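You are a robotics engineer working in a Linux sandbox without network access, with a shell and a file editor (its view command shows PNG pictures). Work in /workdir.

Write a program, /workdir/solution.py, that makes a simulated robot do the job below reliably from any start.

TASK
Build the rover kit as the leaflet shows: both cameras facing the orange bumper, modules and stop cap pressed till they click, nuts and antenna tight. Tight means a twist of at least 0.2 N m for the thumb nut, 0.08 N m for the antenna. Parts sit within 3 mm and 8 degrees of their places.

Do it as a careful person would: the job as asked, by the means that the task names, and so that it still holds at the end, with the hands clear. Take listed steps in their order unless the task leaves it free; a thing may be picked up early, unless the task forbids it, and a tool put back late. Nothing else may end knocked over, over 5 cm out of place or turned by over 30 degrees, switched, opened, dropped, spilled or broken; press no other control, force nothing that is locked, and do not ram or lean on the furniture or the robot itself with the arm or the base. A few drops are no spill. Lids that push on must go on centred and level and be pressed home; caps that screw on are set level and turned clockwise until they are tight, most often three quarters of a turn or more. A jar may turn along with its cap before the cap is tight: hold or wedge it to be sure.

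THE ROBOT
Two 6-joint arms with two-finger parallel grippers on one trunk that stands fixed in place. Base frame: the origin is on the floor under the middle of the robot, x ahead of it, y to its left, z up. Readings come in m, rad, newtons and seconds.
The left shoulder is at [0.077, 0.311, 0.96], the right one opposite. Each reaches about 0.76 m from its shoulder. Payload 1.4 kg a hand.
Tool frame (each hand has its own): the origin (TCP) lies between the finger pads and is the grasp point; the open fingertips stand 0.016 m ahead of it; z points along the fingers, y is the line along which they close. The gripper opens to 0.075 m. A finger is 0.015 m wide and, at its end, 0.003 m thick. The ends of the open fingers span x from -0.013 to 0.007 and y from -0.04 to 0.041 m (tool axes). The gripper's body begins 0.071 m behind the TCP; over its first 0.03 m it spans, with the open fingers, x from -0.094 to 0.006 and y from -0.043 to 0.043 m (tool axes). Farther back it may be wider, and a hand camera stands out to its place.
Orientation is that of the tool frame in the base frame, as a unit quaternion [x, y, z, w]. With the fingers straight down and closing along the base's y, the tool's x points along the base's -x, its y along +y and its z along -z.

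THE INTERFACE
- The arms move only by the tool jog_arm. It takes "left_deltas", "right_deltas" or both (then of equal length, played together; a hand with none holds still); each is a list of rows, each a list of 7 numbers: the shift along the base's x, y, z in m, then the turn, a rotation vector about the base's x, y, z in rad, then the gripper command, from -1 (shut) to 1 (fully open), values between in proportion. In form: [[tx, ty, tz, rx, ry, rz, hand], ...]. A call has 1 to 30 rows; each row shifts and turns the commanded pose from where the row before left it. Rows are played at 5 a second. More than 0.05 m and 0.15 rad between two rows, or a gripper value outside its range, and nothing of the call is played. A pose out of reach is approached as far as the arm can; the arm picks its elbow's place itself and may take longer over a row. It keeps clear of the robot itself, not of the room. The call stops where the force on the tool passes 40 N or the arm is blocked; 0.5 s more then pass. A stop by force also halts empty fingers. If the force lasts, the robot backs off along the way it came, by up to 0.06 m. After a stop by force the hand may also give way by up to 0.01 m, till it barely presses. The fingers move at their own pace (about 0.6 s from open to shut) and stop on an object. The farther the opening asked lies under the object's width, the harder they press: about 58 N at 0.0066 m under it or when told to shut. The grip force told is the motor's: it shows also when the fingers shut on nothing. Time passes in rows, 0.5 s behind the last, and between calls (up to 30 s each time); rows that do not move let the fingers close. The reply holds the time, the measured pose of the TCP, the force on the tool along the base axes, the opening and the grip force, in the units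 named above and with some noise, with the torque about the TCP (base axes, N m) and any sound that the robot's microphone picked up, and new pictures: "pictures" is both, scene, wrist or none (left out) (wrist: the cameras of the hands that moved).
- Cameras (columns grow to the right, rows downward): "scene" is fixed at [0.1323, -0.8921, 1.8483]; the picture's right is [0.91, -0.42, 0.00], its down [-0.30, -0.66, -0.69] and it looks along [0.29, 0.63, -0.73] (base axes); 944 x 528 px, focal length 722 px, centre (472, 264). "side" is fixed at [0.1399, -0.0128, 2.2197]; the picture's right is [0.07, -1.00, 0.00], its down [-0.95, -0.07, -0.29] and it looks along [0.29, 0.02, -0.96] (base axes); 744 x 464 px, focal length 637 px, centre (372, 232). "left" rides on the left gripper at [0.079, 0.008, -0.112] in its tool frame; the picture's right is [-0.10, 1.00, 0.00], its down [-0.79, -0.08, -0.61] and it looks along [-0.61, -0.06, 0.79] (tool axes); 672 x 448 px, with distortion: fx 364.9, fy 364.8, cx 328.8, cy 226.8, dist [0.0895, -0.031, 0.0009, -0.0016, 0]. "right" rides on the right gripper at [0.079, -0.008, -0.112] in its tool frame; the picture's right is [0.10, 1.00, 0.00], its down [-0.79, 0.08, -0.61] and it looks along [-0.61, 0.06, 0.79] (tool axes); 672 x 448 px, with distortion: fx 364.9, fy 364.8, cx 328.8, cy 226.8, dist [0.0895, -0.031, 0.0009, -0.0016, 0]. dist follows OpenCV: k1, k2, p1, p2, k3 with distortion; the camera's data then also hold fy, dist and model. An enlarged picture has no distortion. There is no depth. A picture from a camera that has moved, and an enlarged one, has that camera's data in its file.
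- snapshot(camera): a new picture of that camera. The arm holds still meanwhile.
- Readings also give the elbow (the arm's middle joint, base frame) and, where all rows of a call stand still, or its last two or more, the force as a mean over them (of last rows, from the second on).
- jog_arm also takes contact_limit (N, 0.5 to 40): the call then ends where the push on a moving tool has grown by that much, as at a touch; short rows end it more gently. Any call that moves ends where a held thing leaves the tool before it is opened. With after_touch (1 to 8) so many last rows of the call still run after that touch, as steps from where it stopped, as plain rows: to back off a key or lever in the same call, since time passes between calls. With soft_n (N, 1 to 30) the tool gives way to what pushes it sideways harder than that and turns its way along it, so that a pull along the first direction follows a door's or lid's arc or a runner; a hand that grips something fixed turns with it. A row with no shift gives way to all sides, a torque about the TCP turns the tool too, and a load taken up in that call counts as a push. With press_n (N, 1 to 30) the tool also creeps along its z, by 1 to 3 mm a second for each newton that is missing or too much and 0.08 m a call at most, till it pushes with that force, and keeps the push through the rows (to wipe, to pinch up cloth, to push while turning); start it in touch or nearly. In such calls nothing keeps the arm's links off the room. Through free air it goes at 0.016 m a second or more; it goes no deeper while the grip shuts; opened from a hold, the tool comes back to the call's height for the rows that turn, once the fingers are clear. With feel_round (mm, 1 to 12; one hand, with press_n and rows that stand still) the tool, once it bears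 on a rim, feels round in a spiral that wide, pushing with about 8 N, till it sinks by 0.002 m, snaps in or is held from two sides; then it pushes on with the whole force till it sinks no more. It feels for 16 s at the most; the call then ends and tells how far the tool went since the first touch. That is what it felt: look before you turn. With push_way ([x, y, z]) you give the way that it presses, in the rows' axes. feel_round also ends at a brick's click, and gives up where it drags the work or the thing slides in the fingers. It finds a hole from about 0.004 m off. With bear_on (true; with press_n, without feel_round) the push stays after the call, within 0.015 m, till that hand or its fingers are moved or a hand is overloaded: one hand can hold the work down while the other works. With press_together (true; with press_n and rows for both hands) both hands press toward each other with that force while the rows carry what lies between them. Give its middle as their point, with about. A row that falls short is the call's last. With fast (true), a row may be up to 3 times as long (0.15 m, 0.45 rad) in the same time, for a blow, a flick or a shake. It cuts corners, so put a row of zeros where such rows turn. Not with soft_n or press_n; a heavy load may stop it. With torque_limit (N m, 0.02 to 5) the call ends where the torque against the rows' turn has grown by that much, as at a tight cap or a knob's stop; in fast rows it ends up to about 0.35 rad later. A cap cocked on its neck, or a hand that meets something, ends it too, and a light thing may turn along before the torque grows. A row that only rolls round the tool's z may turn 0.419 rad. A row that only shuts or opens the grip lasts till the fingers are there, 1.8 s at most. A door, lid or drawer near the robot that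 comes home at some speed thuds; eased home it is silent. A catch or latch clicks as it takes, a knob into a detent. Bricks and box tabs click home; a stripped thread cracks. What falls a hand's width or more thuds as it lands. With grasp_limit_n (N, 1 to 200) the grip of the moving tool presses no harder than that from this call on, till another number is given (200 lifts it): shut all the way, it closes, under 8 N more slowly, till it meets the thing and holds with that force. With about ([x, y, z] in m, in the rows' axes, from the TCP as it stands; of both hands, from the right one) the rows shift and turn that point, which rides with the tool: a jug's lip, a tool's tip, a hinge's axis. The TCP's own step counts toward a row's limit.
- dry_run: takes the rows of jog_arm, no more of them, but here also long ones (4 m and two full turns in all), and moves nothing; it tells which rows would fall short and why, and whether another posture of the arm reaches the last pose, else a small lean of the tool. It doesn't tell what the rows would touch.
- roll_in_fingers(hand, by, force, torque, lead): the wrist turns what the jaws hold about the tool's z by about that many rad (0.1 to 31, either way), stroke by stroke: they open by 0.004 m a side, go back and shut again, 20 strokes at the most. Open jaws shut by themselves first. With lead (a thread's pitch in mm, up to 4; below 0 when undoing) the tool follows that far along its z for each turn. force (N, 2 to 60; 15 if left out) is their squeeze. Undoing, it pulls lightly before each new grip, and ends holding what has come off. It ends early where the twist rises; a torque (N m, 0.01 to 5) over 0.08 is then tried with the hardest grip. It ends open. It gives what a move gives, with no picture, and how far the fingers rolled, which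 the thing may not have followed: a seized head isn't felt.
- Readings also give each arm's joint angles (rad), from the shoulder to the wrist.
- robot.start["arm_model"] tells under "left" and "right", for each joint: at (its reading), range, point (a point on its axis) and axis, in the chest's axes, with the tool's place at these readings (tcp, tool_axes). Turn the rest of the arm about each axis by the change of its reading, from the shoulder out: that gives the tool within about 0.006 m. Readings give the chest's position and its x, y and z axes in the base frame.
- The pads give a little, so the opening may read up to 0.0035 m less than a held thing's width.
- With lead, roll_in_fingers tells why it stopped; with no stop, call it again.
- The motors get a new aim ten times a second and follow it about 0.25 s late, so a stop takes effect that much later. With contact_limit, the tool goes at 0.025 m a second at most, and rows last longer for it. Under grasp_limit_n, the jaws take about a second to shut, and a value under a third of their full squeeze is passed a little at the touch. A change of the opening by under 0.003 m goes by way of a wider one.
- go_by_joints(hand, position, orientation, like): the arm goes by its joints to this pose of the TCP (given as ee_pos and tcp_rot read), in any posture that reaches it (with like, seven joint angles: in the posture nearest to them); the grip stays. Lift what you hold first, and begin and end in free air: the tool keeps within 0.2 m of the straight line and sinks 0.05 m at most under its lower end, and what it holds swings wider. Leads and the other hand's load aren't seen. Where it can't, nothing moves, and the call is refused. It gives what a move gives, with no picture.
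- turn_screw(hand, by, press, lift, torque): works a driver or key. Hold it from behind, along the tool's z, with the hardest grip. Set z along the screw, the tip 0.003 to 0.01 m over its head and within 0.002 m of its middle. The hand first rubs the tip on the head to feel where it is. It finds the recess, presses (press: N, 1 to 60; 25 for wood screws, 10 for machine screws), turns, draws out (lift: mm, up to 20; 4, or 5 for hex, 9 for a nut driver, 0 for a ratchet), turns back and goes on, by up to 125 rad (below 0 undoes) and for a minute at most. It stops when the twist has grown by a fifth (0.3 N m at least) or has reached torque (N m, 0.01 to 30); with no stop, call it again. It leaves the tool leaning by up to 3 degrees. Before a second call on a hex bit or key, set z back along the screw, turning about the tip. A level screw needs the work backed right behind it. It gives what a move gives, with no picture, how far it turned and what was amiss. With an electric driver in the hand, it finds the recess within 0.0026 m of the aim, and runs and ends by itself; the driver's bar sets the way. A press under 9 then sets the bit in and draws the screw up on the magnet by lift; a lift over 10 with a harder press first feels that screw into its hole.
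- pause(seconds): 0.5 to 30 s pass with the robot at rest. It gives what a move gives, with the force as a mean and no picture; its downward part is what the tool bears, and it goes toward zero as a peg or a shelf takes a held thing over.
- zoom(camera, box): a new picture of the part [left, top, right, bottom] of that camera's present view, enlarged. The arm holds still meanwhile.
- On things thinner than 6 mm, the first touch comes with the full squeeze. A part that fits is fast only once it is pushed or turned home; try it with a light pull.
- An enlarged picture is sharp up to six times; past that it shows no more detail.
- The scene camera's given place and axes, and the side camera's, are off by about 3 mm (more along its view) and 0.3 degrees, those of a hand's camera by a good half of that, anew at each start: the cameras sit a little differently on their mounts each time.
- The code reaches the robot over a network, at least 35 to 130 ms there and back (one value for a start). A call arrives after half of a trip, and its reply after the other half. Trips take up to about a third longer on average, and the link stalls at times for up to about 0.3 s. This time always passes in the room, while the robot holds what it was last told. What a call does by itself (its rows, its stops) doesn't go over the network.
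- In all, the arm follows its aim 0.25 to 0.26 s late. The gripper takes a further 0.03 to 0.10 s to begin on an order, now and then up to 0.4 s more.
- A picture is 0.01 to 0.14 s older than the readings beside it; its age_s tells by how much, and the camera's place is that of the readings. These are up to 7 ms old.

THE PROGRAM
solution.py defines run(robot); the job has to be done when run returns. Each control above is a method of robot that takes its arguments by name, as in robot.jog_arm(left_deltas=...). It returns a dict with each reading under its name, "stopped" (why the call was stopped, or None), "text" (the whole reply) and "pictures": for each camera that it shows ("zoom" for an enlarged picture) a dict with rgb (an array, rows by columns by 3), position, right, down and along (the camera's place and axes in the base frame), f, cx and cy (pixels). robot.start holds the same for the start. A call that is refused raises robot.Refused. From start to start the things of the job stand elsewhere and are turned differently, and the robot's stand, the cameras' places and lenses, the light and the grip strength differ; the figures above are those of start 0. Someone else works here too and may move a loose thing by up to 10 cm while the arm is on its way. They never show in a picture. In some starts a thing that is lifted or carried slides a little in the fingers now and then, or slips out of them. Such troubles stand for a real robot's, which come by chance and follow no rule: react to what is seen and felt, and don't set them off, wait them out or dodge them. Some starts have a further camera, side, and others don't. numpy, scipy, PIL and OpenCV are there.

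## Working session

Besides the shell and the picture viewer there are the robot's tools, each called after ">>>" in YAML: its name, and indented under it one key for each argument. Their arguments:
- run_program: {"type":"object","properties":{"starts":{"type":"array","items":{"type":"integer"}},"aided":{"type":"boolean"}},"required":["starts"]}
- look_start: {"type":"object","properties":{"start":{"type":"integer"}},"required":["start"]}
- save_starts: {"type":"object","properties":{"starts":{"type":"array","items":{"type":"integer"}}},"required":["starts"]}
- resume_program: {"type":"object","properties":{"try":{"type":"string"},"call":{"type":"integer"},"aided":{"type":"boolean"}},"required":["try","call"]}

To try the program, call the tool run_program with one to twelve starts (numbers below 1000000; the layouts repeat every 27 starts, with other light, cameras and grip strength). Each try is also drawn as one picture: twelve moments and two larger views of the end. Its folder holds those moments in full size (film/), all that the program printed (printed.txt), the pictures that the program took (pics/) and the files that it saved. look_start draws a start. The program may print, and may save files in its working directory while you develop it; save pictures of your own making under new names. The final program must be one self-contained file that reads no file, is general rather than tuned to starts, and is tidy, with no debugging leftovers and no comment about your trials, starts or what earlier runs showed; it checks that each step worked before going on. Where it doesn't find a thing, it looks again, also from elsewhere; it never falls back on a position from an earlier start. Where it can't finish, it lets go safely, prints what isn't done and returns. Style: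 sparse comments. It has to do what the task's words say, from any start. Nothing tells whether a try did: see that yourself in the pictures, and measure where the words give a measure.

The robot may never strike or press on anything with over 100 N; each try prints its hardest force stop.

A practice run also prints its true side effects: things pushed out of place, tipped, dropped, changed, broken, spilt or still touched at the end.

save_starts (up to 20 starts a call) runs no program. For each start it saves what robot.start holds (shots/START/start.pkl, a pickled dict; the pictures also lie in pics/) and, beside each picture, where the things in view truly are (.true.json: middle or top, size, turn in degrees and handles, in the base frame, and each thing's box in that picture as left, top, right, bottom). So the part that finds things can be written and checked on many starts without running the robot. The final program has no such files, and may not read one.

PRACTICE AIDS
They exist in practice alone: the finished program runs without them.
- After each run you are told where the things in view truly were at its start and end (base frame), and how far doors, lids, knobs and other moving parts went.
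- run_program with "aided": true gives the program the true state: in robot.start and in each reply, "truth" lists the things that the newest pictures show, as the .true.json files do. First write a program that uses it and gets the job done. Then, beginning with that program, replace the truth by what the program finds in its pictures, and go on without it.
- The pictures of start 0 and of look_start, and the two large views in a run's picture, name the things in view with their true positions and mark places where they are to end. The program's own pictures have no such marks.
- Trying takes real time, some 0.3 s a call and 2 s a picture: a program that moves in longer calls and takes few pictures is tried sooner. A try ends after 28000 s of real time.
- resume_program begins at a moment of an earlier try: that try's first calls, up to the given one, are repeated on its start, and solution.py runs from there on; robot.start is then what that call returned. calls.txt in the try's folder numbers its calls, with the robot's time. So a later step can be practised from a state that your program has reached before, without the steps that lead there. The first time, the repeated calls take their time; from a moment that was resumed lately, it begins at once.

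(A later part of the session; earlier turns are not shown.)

```bash
cd /workdir; ls; ls runs | tail -15; wc -l src/*.py; cat dev/mk.sh; cat dev/tail.py
```

```text
__pycache__
dev
pics
runs
shots
solution.py
src
start0
019_start5
020_start1
021_start5
023_start10
023_start11
023_start13
023_start14
023_start15
023_start16
023_start30
023_start4
023_start6
023_start7
023_start8
023_start9
  359 src/a_geom.py
   81 src/b_models.py
  306 src/c_vision.py
  205 src/d_arm.py
  202 src/e_rig.py
  174 src/f_grips.py
  214 src/g_find.py
  346 src/h_work.py
  126 src/i_job.py
 2013 total
#!/bin/bash
cd /workdir; cat src/[a-y]_*.py dev/tail.py "${@/#/dev/}" > solution.py; python3 -m py_compile solution.py; date

# ======== development helpers
import sys, traceback, pickle, time, base64, zlib
np.set_printoptions(precision=1,suppress=True,linewidth=200)
DBG=dict(calls=0,n=0,log=[],t=0,quiet=False)
def draw(view,edges,gamma=0.7):
    im=(255*(view.rgb/255.)**gamma).astype(np.uint8)
    for e in edges:
        if e.view is not view or not len(e): continue
        for uv,w in zip(e.place(),e.support()):
            cv2.circle(im,tuple(int(x) for x in uv*16),12,(0,255,255) if w>0.4 else (255,0,255),-1,cv2.LINE_AA,4)
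    return im
def mm(d): return ' '.join('%.1f'%x for x in np.r_[d[:3]/MM,d[3:]/DEG])
def say(*a): print('%d/%.0f'%(DBG['calls'],DBG['t']),*a)
_fit=fit
def fit(belief,views,bodies,scene,*a,**k):
    edges=_fit(belief,views,bodies,scene,*a,**k); DBG['edges']=edges; DBG.setdefault('fits',[]).append(([draw(v,edges) for v in views],views,edges,[support(edges,b) for b in bodies],list(bodies),support(edges)[0]))
    return edges
def save_fit(part=None,share=None):
    fits=DBG.pop('fits',[])
    if not fits: return ''
    ims,views,edges,sup,bodies,whole=fits[-1] if part is None else min(fits,key=lambda f:abs(min(f[3][f[4].index(part)][0],f[5]+0.25)-share))
    for im,v in zip(ims,views):
        if v.frame.parent is not None: im=im[::-1,::-1]
        cv2.imwrite('v%04d.jpg'%v.number,im[...,::-1],[cv2.IMWRITE_JPEG_QUALITY,85])
    return 'v%s x%d all %.2f '%([v.number for v in views],len(fits),whole)+' '.join('%s %.2f/%d'%(b.name[:5],*s) for b,s in zip(bodies,sup) if s[1]>12 and (b is part or b.name=='base' or s[0]<0.5))
class Spy:
    def __init__(s,robot): s.robot=robot; s.start=robot.start; s.Refused=robot.Refused
    def __getattr__(s,name):
        def call(**k):
            t0=time.time(); r=getattr(s.robot,name)(**k); W=DBG.setdefault('wall',{}); W[name]=W.get(name,0)+time.time()-t0; DBG['calls']+=1; DBG['t']=r.get('time',DBG['t'])
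            if name!='zoom': DBG['reply']=r
            extra=[l for l in r.get('text','').split('\n') if l.startswith('heard') or (name!='zoom' and l and l.split(':')[0] not in r and not l.startswith('stops so far'))]
            if extra or r.get('stopped'): say('   >>',name,extra,r.get('stopped') or '')
            return r
        return call
def wrap_method(cls,name,before=None,after=None):
    f=getattr(cls,name)
    def g(self,*a,**k):
        x=before(self,*a,**k) if before else None
        r=f(self,*a,**k)
        if after: after(self,r,x,*a,**k)
        return r
    setattr(cls,name,g)
def _number(self,r,x,*a): r.number=DBG['calls']
wrap_method(Rig,'picture',after=_number)
def _track(self,r,x,hands,part,*a,**k):
    s=DBG.get('seat'); say('  track',save_fit(part,r),'| moved',mm(gap(x,part.T)),*(('| off',mm(gap(s.T,part.T))) if s is not None and np.linalg.norm(gap(s.T,part.T)[:2])<0.03 else ()))
wrap_method(Finder,'track',lambda self,hands,part,*a,**k:(DBG.pop('fits',0),part.T)[1],_track)
wrap_method(Finder,'spot',after=lambda self,r,x,part,places,hand=None:say('  spot',part.name,hand and hand.side,r))
def _confirm(self,r,x,part,camera,*a):
    fits=DBG.pop('fits',[]); t=[]
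    for ims,views,edges,sup,bodies,whole in fits:
        v=views[0]; sh=support(edges) if False else (sum(a*b for a,b in sup)/max(1,sum(b for a,b in sup)),sum(b for a,b in sup)); t.append((sh[0],v.number,sh[1],ims[0]))
    for n in {x[1] for x in t}: cv2.imwrite('v%04d.jpg'%n,max((x for x in t if x[1]==n),key=lambda x:x[0])[3][...,::-1],[cv2.IMWRITE_JPEG_QUALITY,85])
    say('  confirm',part.name,camera,r,'at %.0f %.0f %.0f yaw %.0f |'%(*(part.T[:3,3]*1000),yaw_of(part.T)/DEG),' '.join('v%d:%.2f/%d'%(x[1],x[0],x[2]) for x in t))
wrap_method(Finder,'confirm',lambda *a:DBG.pop('fits',0),_confirm)
def _cal(self,r,x,hand):
    for ims,views,edges,sup,bodies,whole in DBG.pop('fits',[]):
        cv2.imwrite('v%04d.jpg'%views[0].number,ims[0][::-1,::-1,::-1]); say('  calibrate',hand.side,'v%d'%views[0].number,' '.join('%s %.2f/%d'%(b.name[:5],*s) for b,s in zip(bodies,sup) if s[1]>25))
    say('  offsets',hand.flange.offsets/DEG)
wrap_method(Finder,'calibrate',lambda *a:DBG.pop('fits',0),_cal)
def _survey(self,r,x):
    for b in self.parts: say('PART',b.name,'%.1f %.1f %.1f %.1f'%(*(b.T[:3,3]*1000),yaw_of(b.T)/DEG))
wrap_method(Finder,'survey',after=_survey)
wrap_method(Planner,'arc',after=lambda self,r,x,hand,part,T:say('ARC',hand.side,len(r),*(('%.0f..%.0f tilt %.0f'%(heading_of(r[0])/DEG,heading_of(r[-1])/DEG,tilt_of(r[0])),) if r else ())))
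for _n in ('relay','drag','tap','screw','find','set_down','recover','review'): wrap_method(Worker,_n,(lambda n:lambda self,*a,**k:say('>',n.upper()))(_n))
wrap_method(Builder,'shift_base',after=lambda self,r,x,goal,low:say('base off',mm(gap(goal,self.named('base').T)),'at',mm(np.r_[goal[:3,3],0,0,0])[:-18]))
def _follow(self,r,x,hand,path,push=None,**k):
    F=None if push is None else np.broadcast_to(push,(len(path),6))[-1]
    DBG['log'].append(dict(side=hand.side,q0=x[0],order0=x[1],q=hand.q,order=hand.order,lead=hand.lead,push=F,held=hand.held and hand.held.name,n=len(path),ok=r,offset=x[2],aimed=hand.aimed))
    if not DBG['quiet']: say('   ',hand.side[0],'move n',len(path),'err',mm(gap(path[-1],hand.T)),*(() if push is None else ('push',F[:3],'F',DBG['reply'][hand.side+'_contact_force'],'M',DBG['reply'][hand.side+'_moment'])),'w %.1f'%(hand.width*1000))
wrap_method(Rig,'follow',lambda self,hand,*a,**k:(hand.q,hand.order,hand.offset),_follow)
wrap_method(Rig,'grip',after=lambda self,r,x,hand,*a,**k:say('   ',hand.side[0],'grip w %.1f'%(hand.width*1000),DBG['reply'][hand.side+'_finger_force']))
def tilt_of(T): return np.arccos(-T[2,2])/DEG
wrap_method(Planner,'plan',lambda *a,**k:time.process_time(),lambda self,r,x,part,*a,**k:sys._getframe(2).f_code.co_name=='fetch' and say('PLAN',part.name,'%.2f'%r[0],*((r[1].side,'tilt %.0f head %.0f'%(tilt_of(r[2]),heading_of(r[2])/DEG)) if r[1] else ()),'%.1fs'%(time.process_time()-x)))
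def _carry(self,hand,part,seat,*a): DBG['seat']=seat
wrap_method(Worker,'carry',_carry)
wrap_method(Rig,'route',lambda *a:time.process_time(),lambda self,r,x,hand,goal,width,margin:(r is None or time.process_time()-x>4) and say('    route',hand.side,margin,r and len(r),'%.1fs'%(time.process_time()-x)))
def known_world(rig,W,side=1.0):
    M=kit_models()
    for n,T in W:
        b=Body(n,M[n],np.array(T)); rig.parts.append(b); rig.belief.loosen(b,spread(side,0.05,0.02,0 if n in ROUND else 0.7))
        if 'deck' in n:
            b=Body('bars',M['bars'],shifted(np.array(T),-0.016*UP)); rig.parts.append(b)
def part(rig,n,i=0): return [b for b in rig.parts if b.name==n][i]
def state(rig,h,tag=''):
    r=DBG['reply']; s=h.side
    say(tag,'tool',mm(np.r_[h.T[:3,3],0,0,0])[:-12],'F',r[s+'_contact_force'],'M',r[s+'_moment'],'w',r[s+'_grip_width'],r[s+'_finger_force'],'lead',mm(gap(forward(h.q)[0],h.order)),r['stopped'])
# checkpoints
import io, types
def _reg():
    return {k:v for k,v in globals().items() if isinstance(v,type) and v.__module__==__name__}
class _P(pickle.Pickler):
    def persistent_id(s,o):
        if isinstance(o,type) and o.__name__ in _reg() and _reg()[o.__name__] is o: return ('class',o.__name__)
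        if isinstance(o,Model): return ('model',s.names.get(id(o)))
        if isinstance(o,Spy): return ('robot',0)
class _U(pickle.Unpickler):
    def persistent_load(s,p): return {'class':lambda n:_reg()[n],'model':lambda n:s.M.get(n) or gripper_model(0.075),'robot':lambda n:s.robot}[p[0]](p[1])
def checkpoint(rig,tag):
    f=io.BytesIO(); p=_P(f,4); p.names={id(m):n for n,m in rig.models.items()}
    p.dump((rig.__dict__,DBG['calls'],tag))
    open('ck_%04d.pkl'%DBG['calls'],'wb').write(zlib.compress(f.getvalue())); say('==== checkpoint',tag)
    pickle.dump(DBG['log'],open('log.pkl','wb'))
def restore(cls,robot,text):
    u=_U(io.BytesIO(zlib.decompress(base64.b85decode(text)))); u.M=kit_models(); u.robot=robot
    d,DBG['calls'],tag=u.load(); rig=cls.__new__(cls); rig.__dict__.update(d)
    for h in rig.hands: h.tool.model=gripper_model(round(h.width,3))
    return rig,tag
T0=time.time(); GUARD=6000
def script(robot,stages,cls=None):
    cls=cls or Worker; robot=Spy(robot); names=[n for n,_ in stages]
    if 'CK' in globals(): rig,tag=restore(cls,robot,CK); stages=stages[names.index(tag):]
    else: rig=cls(robot)
    try:
        for n,f in stages:
            if DBG['calls']: checkpoint(rig,n)
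            DBG['seat']=None
            if time.time()-T0>GUARD and n[0].isdigit(): say('TIME GUARD'); continue
            try: f(rig)
            except Failed as e:
                if not n[0].isdigit() or int(n.split()[0])<15 or any(h.held for h in rig.hands): raise
                say('FAILED (going on)',e)
    except Failed as e: say('FAILED',e)
    except Exception: say('CRASH',traceback.format_exc())
    finally: pickle.dump(DBG['log'],open('log.pkl','wb')); say('wall',{k:round(v) for k,v in DBG.get('wall',{}).items()},'cpu %.0f'%time.process_time()); print(' '*1500)
```

```bash
cd /workdir; cat src/h_work.py
```

```text
# ---------------------------------------------------------------- picking up and setting on

SLIDERS = ('computer', 'lidar', 'battery', 'driver')


def down(force):
    return np.array([0, 0, -force, 0, 0, 0])


class Worker(Finder):
    def pick(self, hand, part, G, width):
        hold = inv(G) @ part.T

        def goal(z):
            return shifted(part.T @ inv(hold), z * UP)

        self.approach(hand, goal(0.03), opening(width), [goal(0)])
        if self.sight([hand], part, 2.0) < SEEN:
            raise Lost(part)
        self.move(hand, goal(0.015), 0.008)
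        self.settle(hand, goal(0.015), 1.5 * MM, 2)
        self.move(hand, goal(0), 0.006)
        self.settle(hand, goal(0), 1.5 * MM, 2)
        self.grip(hand, 0)
        if not max(-0.005, -0.7 * width) < hand.width - width < 0.003:
            self.grip(hand, opening(width))
            self.move(hand, goal(0.035), 0.01)
            raise Lost(part, 'was missed by the fingers')
        self.home = part.parent, part.local
        self.belief.attach(part, hand.tool)
        hand.held, hand.span = part, hand.width
        self.belief.loosen(part, np.array([0.7 * MM, MM, 0.7 * MM, DEG, DEG, DEG]), axes=hand.T)
        self.move(hand, shifted(hand.T, 0.028 * UP), 0.008)

    def relax(self, hand):
        self.follow(hand, [hand.T] * 2, down(0))

    def release(self, hand, host):
        part, hand.held = hand.held, None
        self.belief.attach(part, host)
        self.follow(hand, [hand.T] * 2, down(0.4))
        widths = [min(OPEN, hand.width + k * MM) for k in ((9, 13, 18, 25, 32) if hand.width > 0.005 else (5,))]
        self.grip(hand, max(widths, key=lambda w: min(self.room(hand, shifted(hand.T, z * UP), w, most=0.008) for z in (0, 0.015, 0.03))))

    def rise(self, hand, height=0.025):
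        """Lifts the hand, and tilts it up where the arm would not reach otherwise."""
        T = shifted(hand.T, height * UP)
        ways = [swung(T, apply(T, TIP), a * DEG * turn(heading_of(T) * UP)[:, 1]) for a in (0, -3, 3, -6, 6, -10)]
        self.move(hand, max(ways, key=lambda T: min(0.1, hand.joints(T)[1])), 0.008)

    def jostle(self):
        self.belief.loosen(self.named('base'), spread(0.4, 0, 0, 0.25))

    def off(self, part, seat):
        """How far a part's foot lies from a seat, in base axes."""
        return gap(seat.T, part.T)

    def over(self, part, seat, height):
        return shifted(seat.T, height * UP) @ inv(part.local)

    def astray(self, part, seat):
        d = self.off(part, seat)
        return np.linalg.norm(d[:2]) + abs(d[5]) * part.model.radius * 0.6 * (part.name not in ROUND) + 0.015 * np.linalg.norm(d[3:5])

    def carry(self, hand, part, seat, entry):
        """Takes the held part to just over its seat, with the other hand looking on."""
        G = self.stance(hand, part, part.local, seat.T, entry + 0.008, hand.width + 3 * MM, -9)[1]
        if part.name in ROUND:
            seat.put(pose(seat.T[:3, 3], turn(UP * wrap(yaw_of(G @ part.local) - yaw_of(seat.T))) @ seat.T[:3, :3]))
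        high = next((z for z in (0.02, 0.015) if hand.joints(shifted(G, (entry + z) * UP))[1] > 0.07), 0.01)
        poses = [shifted(G, z * UP) for z in (0, entry / 2, entry + high, entry)]
        other = self.other(hand)
        V = self.vantage(other, part, poses)

        def look_on():
            if np.abs(gap(other.T, V)).max() > 0.005 and self.apart(other, V) > 0.03:
                with suppress(NoWay):
                    self.travel(other, V)

        look_on()
        self.approach(hand, poses[2], later=poses)
        look_on()

    def align(self, hand, part, seat, height):
        """Brings the held part over its seat by sight, coming down to this height."""
        for look in range(4):
            before = self.off(part, seat)
            if not self.watch(self.hands, part, 0.2 if look else 1.0):
                raise Failed(f'the {part.name} is not to be made out in the fingers')
            if look and np.linalg.norm((self.off(part, seat) - before)[:2]) < 1.5 * MM:
                break
            self.move(hand, self.over(part, seat, height + 0.003), 0.005)
        for _ in range(2):
            if self.astray(part, seat) < MM:
                break
            self.move(hand, self.over(part, seat, height), 0.005)

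    def wiggle(self, hand, goal, radius, force):
        """Comes down to a pose, pushes lightly and circles there."""
        way = steps(hand.T, goal, 0.002) + [goal]
        circle = [s * np.array([np.cos(a), np.sin(a), 0]) for s, a in zip(np.linspace(0.5, 1.1, 10), np.arange(10))] + [np.zeros(3)]
        pushes = [down(0)] * len(way) + [np.r_[0.2 * radius * c, 0, 0, 0] + down(force * min(1, (i + 1) / 4)) for i, c in enumerate(circle)]
        self.follow(hand, way + [shifted(goal, radius * MM * c) for c in circle], np.array(pushes))
        self.jostle()

    def enter(self, hand, part, seat, entry):
        """Gets the held part started on its seat."""
        for attempt in range(3):
            self.align(hand, part, seat, entry + 0.003)
            for radius in (1.3, 2.0, 3.0):
                self.wiggle(hand, self.over(part, seat, entry - MM), radius, 1.0 + radius / 3)
                if radius > 1.5 or self.off(part, seat)[2] > entry - 0.0045:
                    self.watch(self.hands, part, 0.5)
                if self.off(part, seat)[2] < entry - 0.003:
                    return
            self.relax(hand)
            self.move(hand, self.over(part, seat, entry + 0.012), 0.005)
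        raise Failed(f'the {part.name} does not go on')

    def lower(self, hand, part, seat):
        """Takes the held part down the posts in stages, and eases it where it binds."""
        for _ in range(12):
            height = self.off(part, seat)[2] - 0.02
            if height < 0.004:
                break
            goal = self.over(part, seat, height)
            self.follow(hand, steps(hand.T, goal, 0.007) + [goal], down(0))
            if self.off(part, seat)[2] > height + 0.007:
                self.relax(hand)
                self.watch(self.hands, part, 1.0)
                self.wiggle(hand, self.over(part, seat, self.off(part, seat)[2] - 0.003), 2.0, 1.5)

    def press(self, hand, part, seat):
        """Pushes the held part home, harder if it should click and has not."""
        goal = self.over(part, seat, 0)
        path = steps(hand.T, goal, 0.007)
        self.follow(hand, path + [goal] * 2, np.array([down(0)] * len(path) + [down(1), down(2)]))
        for force in (3.5, 6):
            if part.name in CLICKS and not self.clicked and (force < 4 or part.name != 'stereo camera'):
                self.follow(hand, [goal] * 3, down(force))
        self.jostle()

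    def set_down(self, hand, part, spot):
        self.carry(hand, part, spot, 0.003)
        self.watch(self.hands, part, 1.0)
        self.move(hand, self.over(part, spot, 0.004), 0.006)
        self.follow(hand, [self.over(part, spot, 0)] * 3, np.array([down(0), down(0.5), down(1)]))
        self.release(hand, spot.parent)
        self.rise(hand)
        self.belief.loosen(part, spread(1, 2, 2, 0))
        self.belief.know(part, flat(*part.local[:2, 3], spot.local[2, 3], yaw_of(part.local)), spread(50, 0.1, 0.1, 50))

    def spots(self, part):
        """Free places where a part could be set down, the nearest first."""
        deck, spots = self.named('top deck'), []
        if deck.parent and part.model.radius < 0.025:
            spots += [Frame(flat(x * MM, y * MM, 5 * MM), deck) for x, y in ((-38, -12), (-42, -55), (36, -5), (0, -72))]
        turns = [0] if part.name in ROUND else [0, 18, -18, 35, -35]
        bench = [flat(x, y, BENCH, yaw_of(part.T) + a * DEG) for x in np.arange(0.45, 0.63, 0.04) for y in np.arange(-0.4, 0.45, 0.05) for a in turns]
        spots += [Frame(T) for T in sorted(bench, key=lambda T: np.linalg.norm(gap(part.T, T) * (1, 1, 0, 0, 0, 0.08)))]
        others = [b for b in self.parts if b is not part]
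        return [s for s in spots if clearance([Body('', part.model, shifted(s.T, 0.012 * UP))], others, 0.01) > 0.008]

    def relay(self, part, goal, rise):
        """Sets a part down where a hand can take it on to its goal."""
        if self.plan(part, part.T, 0.02)[0] < 0.25:
            return False
        for spot in self.spots(part)[:130]:
            if self.ease_from(part, spot.T, goal, rise) > 0.45:
                ease, hand, G, width = self.plan(part, spot.T, 0.02)
                if ease > 0.35:
                    self.pick(hand, part, G, width)
                    self.set_down(hand, part, spot)
                    return True
        return False

    def drag(self, part, goal, rise):
        """Slides a flat part over the bench under two fingertips, to where it can be picked up."""
        hand = self.left if part.T[1, 3] > 0 else self.right
        top = part.model.corners[:, 2].max() * UP
        width = 1.2 * part.model.corners[:, 1].max() + 0.012
        others = [b for b in self.parts if b is not part]
        for spot in [s for s in self.spots(part) if s.parent is None][:130]:
            poses = [part.T] + steps(part.T, spot.T, 0.012, 0.08)
            if clearance([Body('', part.model, T) for T in poses[3:]], others, 0.01) > 0.006 and self.ease_from(part, spot.T, goal, rise) > 0.55:
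                ease, path = self.touch(hand, [(apply(part.T, top), poses)], part, width)
                if ease > 0.3:
                    break
        else:
            return False
        hold = inv(part.T) @ path[0]
        self.approach(hand, shifted(path[0], 0.025 * UP), width, path[::4])
        if self.sight([hand], part, 2.0) < SEEN:
            raise Lost(part)
        path = [T @ hold for T in [part.T] + steps(part.T, spot.T, 0.012, 0.08)]
        self.move(hand, shifted(path[0], 0.003 * UP), 0.008)
        self.follow(hand, [path[0]] * 3, np.array([down(1), down(3), down(4)]))
        hold = inv(hand.T) @ part.T
        self.follow(hand, path, np.r_[2.5 * unit(path[-1][:3, 3] - path[0][:3, 3]), 0, 0, 0] + down(4))
        self.relax(hand)
        T = hand.T @ hold
        part.local = flat(*T[:2, 3], BENCH, yaw_of(T))
        self.rise(hand, 0.04)
        self.sight([hand], part, 5.0)
        return True

    def fetch(self, part, goal, rise):
        """Picks a part up with the hand that can take it to its goal; gives that hand."""
        for _ in range(3):
            ease, hand, G, width = self.plan(part, goal, rise)
            if ease > 0.3 or not (part.name in SLIDERS and self.drag(part, goal, rise) or self.relay(part, goal, rise)):
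                break
        if hand is None:
            raise Failed(f'the {part.name} is out of reach')
        self.pick(hand, part, G, width)
        return hand

    def lean_on(self, hand, G, force):
        self.move(hand, shifted(G, 0.003 * UP), 0.008)
        self.follow(hand, [G] * 4, np.outer((0, 0.3, 0.7, 1), down(force)))

    def tap(self, part):
        """Presses on a part with the fingertips till it clicks; the other hand keeps a loose deck from tipping."""
        top = apply(part.T, part.model.corners[:, 2].max() * UP)
        hand = max(self.hands, key=lambda h: self.touch(h, [(top, [part.T])], part, 0.008)[0] + 0.3 * (np.linalg.norm(h.T[:3, 3] - top) < 0.08))
        path = self.touch(hand, [(top, [part.T])], part, 0.008)[1]
        if path is None:
            raise Failed(f'the top of the {part.name} is out of reach')
        G, other, deck, hold = path[0], self.other(hand), part.parent, None
        self.approach(hand, shifted(G, 0.022 * UP), 0.008, [G])
        if part.name == 'stereo camera':
            points = [(apply(deck.T, np.array(p) * MM), [deck.T]) for p in ((-40.5, 44, 16.7), (40.5, 44, 16.7), (-58, 45, 4.7), (58, 45, 4.7))]
            hold = self.touch(other, points, deck, 0.008, hand.shape() + hand.shape(G) + hand.shape(shifted(G, 0.03 * UP)))[1]
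            try:
                if hold:
                    self.travel(other, shifted(hold[0], 0.022 * UP), 0.008)
                    self.lean_on(other, hold[0], 6)
            except NoWay:
                hold = None
        self.lean_on(hand, G, 2)
        for force in (4, 6, 8, 10, 13):
            if self.clicked or hold and force > 8 or not self.follow(hand, [G] * 3, down(force)):
                break
        for h in [hand, other] if hold else [hand]:
            self.relax(h)
            self.rise(h)
        self.jostle()
        self.sight([hand], part, 0.5, 1, 0.5)

    def screw(self, part, seat):
        """Runs a nut or the antenna down stroke by stroke, with a grip that slips, and then tightens it."""
        squeeze, torque = THREADS[part.name]
        hand, arc = max(((h, self.arc(h, part, seat.T)) for h in self.hands), key=lambda a: len(a[1]) + 3 * self.near(a[0], part))
        if len(arc) < 4:
            raise Failed(f'there is no room to turn the {part.name}')
        arc = [inv(seat.T) @ G for G in arc]
        width = GRIPS[part.name][0][1] * MM
        wide = opening(width)

        def height():
            return self.off(part, seat)[2]

        def stroke():
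            return [shifted(seat.T @ G, max(0, height()) * UP) for G in arc]

        def look():
            self.jostle()
            for up in (0.6, 2):
                if self.sight([hand], part, 0.05, up, 0.05) > DIM + 0.05:
                    return
            self.rise(hand)
            raise Lost(part)

        self.belief.know(part, pose(seat.local[:3, 3] + height() * UP, turn(yaw_of(part.local) * UP)), spread(0.25, 50, 0.4, 50))
        if not self.near(hand, part) or min(self.apart(hand, G) for G in stroke()) < 0.04:
            if self.near(hand, part):
                self.rise(hand)
            self.approach(hand, shifted(stroke()[len(arc) // 2], 0.025 * UP), wide, stroke())
            look()
            self.move(hand, stroke()[len(arc) // 2], 0.008)
        stalled, stops = False, 0
        for count in range(90):
            poses = stroke()
            at = int(np.argmin([np.linalg.norm(gap(hand.T, G)[3:]) for G in poses]))
            self.play({hand: [wide] + hand.orders(steps(hand.T, poses[at], 0.006)[:-1] + poses[at::-1])})
            hand.learn()
            if count % 2 == 0 or stalled:
                look()
            poses = stroke()
            self.settle(hand, poses[0], 2 * MM, 3)
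            if stalled or height() < 0.2 * MM:
                self.grip(hand, 0, 2.5 * squeeze)
                start, firm = hand.T, abs(hand.width - width) < 0.004
                slow = [G for A, B in zip(poses, poses[1:8]) for G in steps(A, B, 0.01, 0.036)]
                stalled = not self.follow(hand, slow, down(0), torque_limit=torque) and 'torque' in self.stop
                tight = stalled and firm and height() < SEATED[part.name] and (not stops or abs(gap(start, hand.T)[5]) < 22 * DEG)
                stops = stops + 1 if tight else 0
                if stops == 2:
                    break
            else:
                orders = hand.orders(poses[1:], down(0.6 * (height() > 0.004)))
                stalled = not self.play({hand: [0.0] + orders}, grasp_limit_n=squeeze, torque_limit=0.4 * torque)
        self.grip(hand, wide)
        self.rise(hand)
        if stops < 2:
            raise Failed(f'the {part.name} does not get tight')

    def near(self, hand, part):
        return np.linalg.norm(hand.T[:3, 3] - part.T[:3, 3]) < 0.04

    def seat(self, name, index):
        host, places, entry = SEATS[name]
        return Frame(pose(np.array(places[index]) * MM), self.named(host)), entry * MM

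    def started(self, part, seat, entry):
        d = self.off(part, seat)
        return np.linalg.norm(d[:2]) < 0.004 and d[2] < entry - 0.002

    def mount(self, part, seat, entry):
        if 'spacer' in part.name:
            # It slides down the last bit by itself, which leaves more room for the hand.
            seat, entry = Frame(shifted(seat.local, 0.012 * UP), seat.parent), entry - 0.012
        hand = self.holder(part) or self.fetch(part, seat.T, entry + 0.008)
        self.clicked = False
        if not self.started(part, seat, entry):
            self.carry(hand, part, seat, entry)
            self.enter(hand, part, seat, entry)
        if part.name not in THREADS:
            self.lower(hand, part, seat)
            self.press(hand, part, seat)
        self.release(hand, seat.parent)
        if 'spacer' in part.name:
            part.put(shifted(part.T, -(self.off(part, seat)[2] + 0.012) * UP))
        if part.name not in THREADS:
            self.rise(hand)
        if self.sight(self.hands, part, 1, 1.5, 1) < DIM:
            self.rise(hand)
            raise Lost(part)

    def fasten(self, part, seat):
        if part.name in THREADS:
            self.screw(part, seat)
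        elif part.name in CLICKS and not self.clicked:
            self.tap(part)
```

```bash
cd /workdir; cat src/i_job.py src/f_grips.py
```

```text
# ---------------------------------------------------------------- the job

class Builder(Worker):
    def post_grips(self, hand, base, post, poses, low):
        """Ways to hold a post while the base goes through these poses: (ease, tool poses), best first."""
        found, home = [], base.local
        for z in (low, low + 15, low + 30):
            points = [apply(T, np.array([*post, z]) * MM) for T in poses]
            for tilt in np.radians([52, 58, 64]):
                for swing in np.radians([-10, 5, 20, 35]) * -hand.sign:
                    path = [pose(p, aim(self.bearing(hand, p) + swing, tilt)) for p in points]
                    ease = 1.0
                    for k in (0, -1, len(poses) // 2):
                        base.local = poses[k]
                        ease = min(ease, self.ease(hand, path[k], 0.024, None, 0.2)) if ease > 0.2 else ease
                    found.append((ease - (z - low) / 300, path))
        base.local = home
        return sorted(found, key=lambda f: -f[0])[:8]

    def shift_base(self, goal, low):
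        """Slides and turns the base on the bench, with a hand on each side post."""
        base = self.named('base')
        poses = [base.T] + steps(base.T, goal, 0.005, 0.05)
        pairs = [(min(a, b, min(clearance(self.left.shape(A[k], 0.024), self.right.shape(B[k], 0.024), 0.03) for k in (0, -1)) / 0.03), A, B)
                 for a, A in self.post_grips(self.left, base, POSTS[0], poses, low)[:4]
                 for b, B in self.post_grips(self.right, base, POSTS[1], poses, low)[:4]]
        ease, *paths = max(pairs, key=lambda p: p[0])
        if ease < 0.2:
            raise Failed('the base is out of reach')
        paths = dict(zip(self.hands, paths))
        holds = {hand: inv(base.T) @ path[0] for hand, path in paths.items()}

        def behind(T):
            return shifted(T, -0.03 * T[:3, 2])

        for hand in self.hands:
            go = self.approach if hand is self.left else self.travel
            go(hand, behind(base.T @ holds[hand]), 0.024)
            if self.track([hand.side], base, apply(base.T, (0, 0, 0.08)), 0.3, spread(0.5, 0, 0, 0.3)) < DIM:
                raise Lost(base)
            self.move(hand, base.T @ holds[hand], 0.008)
        for hand in self.hands:
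            hand.grip = 0
        self.play({hand: [hand.order] for hand in self.hands}, grasp_limit_n=20)
        marks = [apply(inv(base.T), hand.T[:3, 3]) for hand in self.hands]
        pushes = {hand: np.array([np.r_[3 * unit(B[:3, 3] - A[:3, 3]), 0, 0, 0] for A, B in zip(path, path[1:])]) for hand, path in paths.items()}
        self.play({hand: hand.orders(path[1:], pushes[hand] * np.minimum(1, np.arange(1, len(path))[:, None] / 3), False) for hand, path in paths.items()})
        for _ in range(4):
            if max(np.linalg.norm(gap(hand.T, path[-1])[:2]) for hand, path in paths.items()) < 0.004:
                break
            self.play({hand: [displaced(hand.order, s * gap(hand.T, path[-1])) for s in (0.45, 0.9)] for hand, path in paths.items()})
        self.play({hand: hand.orders([hand.T] * 3) for hand in self.hands})
        was, now = marks[1] - marks[0], self.right.T[:3, 3] - self.left.T[:3, 3]
        T = flat(0, 0, BENCH, np.arctan2(now[1], now[0]) - np.arctan2(was[1], was[0]))
        base.local = shifted(T, ((self.left.T[:3, 3] + self.right.T[:3, 3]) / 2 - apply(T, np.mean(marks, 0))) * (1, 1, 0))
        for hand in self.hands:
            hand.grip = 0.024
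        self.play({hand: [hand.order] for hand in self.hands}, grasp_limit_n=200)
        self.play({hand: hand.orders(steps(hand.T, behind(hand.T), 0.008)) for hand in self.hands})
        if self.track(('left', 'right'), base, apply(base.T, (0, 0, 0.08)), 0.3, spread(2, 0, 0, 1.5)) < DIM:
            raise Lost(base)

    def place_base(self, yaw, low):
        """Brings the base as near to the robot as the rack allows, turned so that the next parts can be reached."""
        base = self.named('base')
        others = [b for b in self.parts if base not in b.chain()]
        for _ in range(3):
            goals = [flat(x, y, BENCH, yaw * DEG) for x in np.arange(0.56, 0.7, 0.003) for y in (0.04, 0.03, 0.05)]
            goal = next((T for T in goals if clearance([Body('', base.model, T)], others, 0.012) > 0.011), flat(*base.T[:3, 3], yaw * DEG))
            d = gap(base.T, goal)
            if np.linalg.norm(d[:2]) < 0.008 and abs(d[5]) < 5 * DEG:
                break
            try:
                self.shift_base(goal, low)
            except Lost:
                self.recover(base, [])

    def install(self, name, index=0):
        """Sets the next part of this kind on its seat and makes it fast."""
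        seat, entry = self.seat(name, index)
        base = self.named('base')
        part = next(b for b in self.parts if b.name == name and base not in b.chain())
        self.home, self.clicked, lost = (part.parent, part.local), False, False
        for _ in range(6):
            try:
                if lost:
                    self.recover(part, [(seat.parent, shifted(seat.local, 0.002 * UP)), self.home])
                    lost = False
                fast = name in CLICKS or name in THREADS
                if self.holder(part) or not (self.started(part, seat, entry) if fast else self.seated(part, seat)):
                    self.mount(part, seat, entry)
                if self.started(part, seat, entry):
                    self.fasten(part, seat)
                if self.seated(part, seat) and (self.clicked or name not in CLICKS):
                    return
            except Failed as trouble:
                print(trouble)
                lost = lost or isinstance(trouble, Lost)
        raise Failed(f'the {name} could not be fitted')

    def seated(self, part, seat):
        d = self.off(part, seat)
        square = lean_of(part.T) < 5 * DEG and (part.name in ROUND or abs(d[5]) < 6 * DEG)
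        return square and np.linalg.norm(d[:2]) < 0.003 and d[2] < SEATED.get(part.name, 2.5 * MM)

    def steps(self):
        def fit_on(name, index=0):
            return name, lambda: self.install(name, index)

        yield 'look round', self.survey
        yield 'base', lambda: self.place_base(-102, 75)
        yield from (fit_on('driver'), fit_on('battery'))
        yield from (fit_on('short spacer', i) for i in (2, 1, 0))
        yield from (fit_on('plywood deck'), fit_on('stereo camera'))
        yield 'turn of the base', lambda: self.place_base(-38, 110)
        yield fit_on('computer')
        yield from (fit_on('long spacer', i) for i in (2, 1, 0))
        yield fit_on('top deck')
        yield from (fit_on('nut', i) for i in (2, 1, 0))
        yield from (fit_on(name) for name in ('stop cap', 'lidar', 'antenna', 'mast'))

    def finish(self):
        for hand in self.hands:
            self.travel(hand, self.rest(hand))
# ---------------------------------------------------------------- grips and seats

TIP = np.array([7, 0, 16]) * MM
TILTS = np.radians([44, 48, 40, 52, 36, 55, 32, 58, 28, 62, 24, 66, 16, 8])

# where the fingertips go on each part (x, y, z in mm), its width there, and the tool's heading on it
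GRIPS = {
    'battery': [((0, 0, 13), 70, 90)],
    'driver': [((0, 0, 3), 50, 90)],
    'short spacer': [((0, 0, 18), 18, 90)],
    'long spacer': [((0, 0, 26), 18, 90)],
    'plywood deck': [((x, 4, 8), 3, 90) for x in (-40.5, 40.5)],
    'stereo camera': [((x, 0, z), 24, h) for x, z in ((0, 6), (-15, 6), (15, 6), (-30, 11), (30, 11)) for h in (0, 180)],
    'computer': [((x, 0, 14.5), 50, h) for x in (0, -15, 15) for h in (0, 180)],
    'top deck': [((0, -40, 7), 28, h) for h in (90, 70, 110, 50, 130)],
    'nut': [((0, 0, 3.5), 26, 90)],
    'lidar': [((0, 0, z), 54, 90) for z in (5, 11)],
    'stop cap': [((0, 0, 8), 30, 90)],
    'mast': [((0, 0, 48), 14, h) for h in (90, 0, 180)] + [((0, 0, 85), w, h) for w, h in ((40, 90), (22, 0), (22, 180))],
    'antenna': [((0, 0, 12), 16, 90)],
}

# the part that carries it, its places there (mm), and how far above them it begins to go on
SEATS = {
    'driver': ('base', [(0, 30, 50)], 6.5),
    'battery': ('base', [(0, -35, 50)], 8.5),
    'short spacer': ('base', [(x, y, 50) for x, y in POSTS], 110),
    'plywood deck': ('base', [(0, 0, 86)], 74),
    'stereo camera': ('plywood deck', [(0, -63.8, 5)], 7),
    'computer': ('plywood deck', [(0, 20, 5)], 12),
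    'long spacer': ('base', [(x, y, 91) for x, y in POSTS], 69),
    'top deck': ('base', [(0, 0, 141)], 19),
    'nut': ('base', [(x, y, 145.5) for x, y in POSTS], 14.5),
    'stop cap': ('top deck', [(0, 26, 6)], 6.3),
    'lidar': ('top deck', [(0, -40, 5)], 11),
    'antenna': ('top deck', [(46, 40, 5)], 11),
    'mast': ('top deck', [(-46, 40, 5)], 17.7),
}
CLICKS = ('driver', 'stereo camera', 'lidar', 'stop cap', 'mast')
# the squeeze (N) with which it is run down, and the twist (N m) that makes it tight
THREADS = {'nut': (20, 0.42), 'antenna': (18, 0.15)}
SEATED = {'nut': 1.2 * MM, 'antenna': 4.5 * MM}


def hold_for(point, heading, tilt):
    """A part's pose in the tool's frame, with the fingertips just past a point of it."""
    R = aim(heading, tilt)
    return inv(pose((np.array(point) + 3 * np.array([np.cos(heading), np.sin(heading), 0])) * MM - R @ TIP, R))


def heading_of(T):
    return np.arctan2(-T[0, 1], T[1, 1])


def opening(width):
    return min(OPEN, width + (14 if width > 5 * MM else 10) * MM)


@lru_cache(None)
def holds(name, model, tilt):
    """The ways to hold a part at this tilt in which only the pads touch it, each with the width gripped."""
    ways = [(hold_for(point, heading * DEG, tilt), width * MM) for point, width, heading in GRIPS[name]]
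    return [(hold, width) for hold, width in ways
            if clearance([Body('gripper', gripper_model(round(opening(width), 3)), inv(hold))], [Body(name, model)]) > MM]


class Planner(Rig):
    def ease(self, hand, T, width, part, enough=0.0):
        """Up to 1: how much room the joints, the fingertips and the rest of the arm have there."""
        ease = min(1.0, hand.joints(T)[1] / 0.35)
        others = self.obstacles(hand, [part])
        for tips, room in ((False, 9 * MM), (True, 2.4 * MM)):
            if ease > enough:
                ease = min(ease, clearance([Body('gripper', gripper_model(round(width, 3), tips), T)], others, room) / room)
        return ease

    def stance(self, hand, part, hold, T, rise, width, enough=0.0):
        """The easiest tool pose at which the held part stands at T, and can rise from there."""
        poses = [T @ inv(hold)]
        if part.name in ROUND:
            swing = self.bearing(hand, T[:3, 3]) - heading_of(poses[0])
            poses = [swung(poses[0], T[:3, 3], (swing + a * DEG) * UP) for a in (0, 12, -12, 24, -24, 36, -36, 50, -50, 65, -65)]
        best = enough, None
        for G in poses:
            if best[0] > 0.97:
                break
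            ease = 1.0
            for z in (rise, 0, rise / 2):
                ease = min(ease, self.ease(hand, shifted(G, z * UP), width, part, best[0])) if ease > best[0] else ease
            if ease > best[0] + 0.02 * (best[1] is not None):
                best = ease, G
        return best

    def plan(self, part, goal, rise):
        """The best way to carry a part there: ease, hand, the tool's pose at the part, and the width gripped."""
        best = 0.1, None, None, None
        for tilt in TILTS:
            handy = 1 - 0.6 * abs(tilt - TILTS[0])
            for hand in self.hands:
                for hold, width in holds(part.name, part.model, tilt):
                    enough = (best[0] + 0.02) / handy
                    there, G = self.stance(hand, part, hold, goal, rise, min(opening(width), width + 3 * MM), enough)
                    if G is not None:
                        here, G = self.stance(hand, part, hold, part.T, 0.025, opening(width), enough)
                    if G is not None:
                        best = handy * min(here, there), hand, G, width
        return best

    def ease_from(self, part, T, goal, rise):
        home = part.local
        part.put(T)
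        ease = self.plan(part, goal, rise)[0]
        part.local = home
        return ease

    def touch(self, hand, paths, part, width, others=()):
        """The easiest way to set the fingertips on a point that rides on a part through these poses."""
        best = 0.0, None
        for point, poses in paths:
            for tilt in np.radians([28, 36, 44, 52, 58, 64]):
                for swing in np.radians([0, -15, 15, -30, 30]):
                    R = aim(self.bearing(hand, point) + swing, tilt)
                    path = [T @ inv(poses[0]) @ pose(point - R @ TIP, R) for T in poses]
                    ease = min(0.75, clearance(hand.shape(path[0], 0.03), others, 0.03) / 0.03)
                    for T in path[::-max(1, len(path) // 3)] + path[:1]:
                        for z in (0.004, 0.03):
                            ease = min(ease, self.ease(hand, shifted(T, z * UP), width, part, best[0])) if ease > best[0] else ease
                    if ease > best[0] + 0.03:
                        best = ease, path
        return best

    def arc(self, hand, part, T):
        """Tool poses of the widest clockwise stroke round an upright part at T, if possible with the elbow well bent."""
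        point, width = GRIPS[part.name][0][:2]
        best = []
        for least, elbow in ((0.55, -48), (0.4, -54), (0.3, -64)):
            for tilt in np.radians([44, 50, 56, 62, 68]):
                run = []
                for heading in self.bearing(hand, T[:3, 3]) + np.radians(np.arange(80, -81, -4)):
                    G = pose(T[:3, 3]) @ inv(hold_for(point, heading, tilt))
                    free = hand.joints(G)[0][2] > elbow * DEG and self.ease(hand, G, opening(width * MM), part, least) > least
                    run = run + [G] if free else []
                    best = max(best, run, key=len)
            if len(best) > 11:
                break
        return best[::2]

    def vantage(self, hand, part, poses):
        """A pose from which this hand sees a part well while the other takes it through these tool poses."""
        worker = self.other(hand)
        busy = [b for T in poses for b in worker.shape(T)]
        T = poses[-1] @ inv(worker.T) @ part.T if worker.held is part else part.T
        marks = apply(T, part.model.points[::max(1, len(part.model.points) // 60)])
        point = apply(T, (0, 0, 0.005))
        screens = [b for b in self.parts if b is not part] + worker.shape(poses[-1])[:4]
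        across = unit(point - (poses[-1] @ worker.mount)[:3, 3])
        options = [hand.T] + [self.viewpoint(hand, point, distance, self.bearing(hand, point) - hand.sign * swing * DEG, rise * DEG)
                              for distance in (0.3, 0.38, 0.46) for swing in (-15, 0, 15, 30, 45, 60) for rise in (14, 25, 38)]
        scored = []
        for V in options:
            eye = V @ hand.mount
            sight = apply(inv(eye), point)
            if hand.joints(V)[1] > 0.15 and np.abs(sight[:2]).max() < 0.35 * sight[2]:
                depth = cast(screens + hand.shape(V)[:1], eye[:3, 3], unit(marks - eye[:3, 3]))[0]
                seen = np.mean(depth > np.linalg.norm(marks - eye[:3, 3], axis=1) - MM)
                angle = np.linalg.norm(np.cross(across, unit(point - eye[:3, 3])))
                scored.append((seen * angle / sight[2] ** 0.3 * (1.15 if V is options[0] else 1), V))
        for _, V in sorted(scored, key=lambda s: -s[0]):
            if self.room(hand, V) > 0.018 and clearance(hand.shape(V), busy, 0.05) > 0.04:
                return V
        return self.rest(hand)

    def rest(self, hand):
        return pose(hand.origin[:3, 3] + (0.3, 0.06 * hand.sign, 0.0), aim(0.2 * hand.sign, 30 * DEG))
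```

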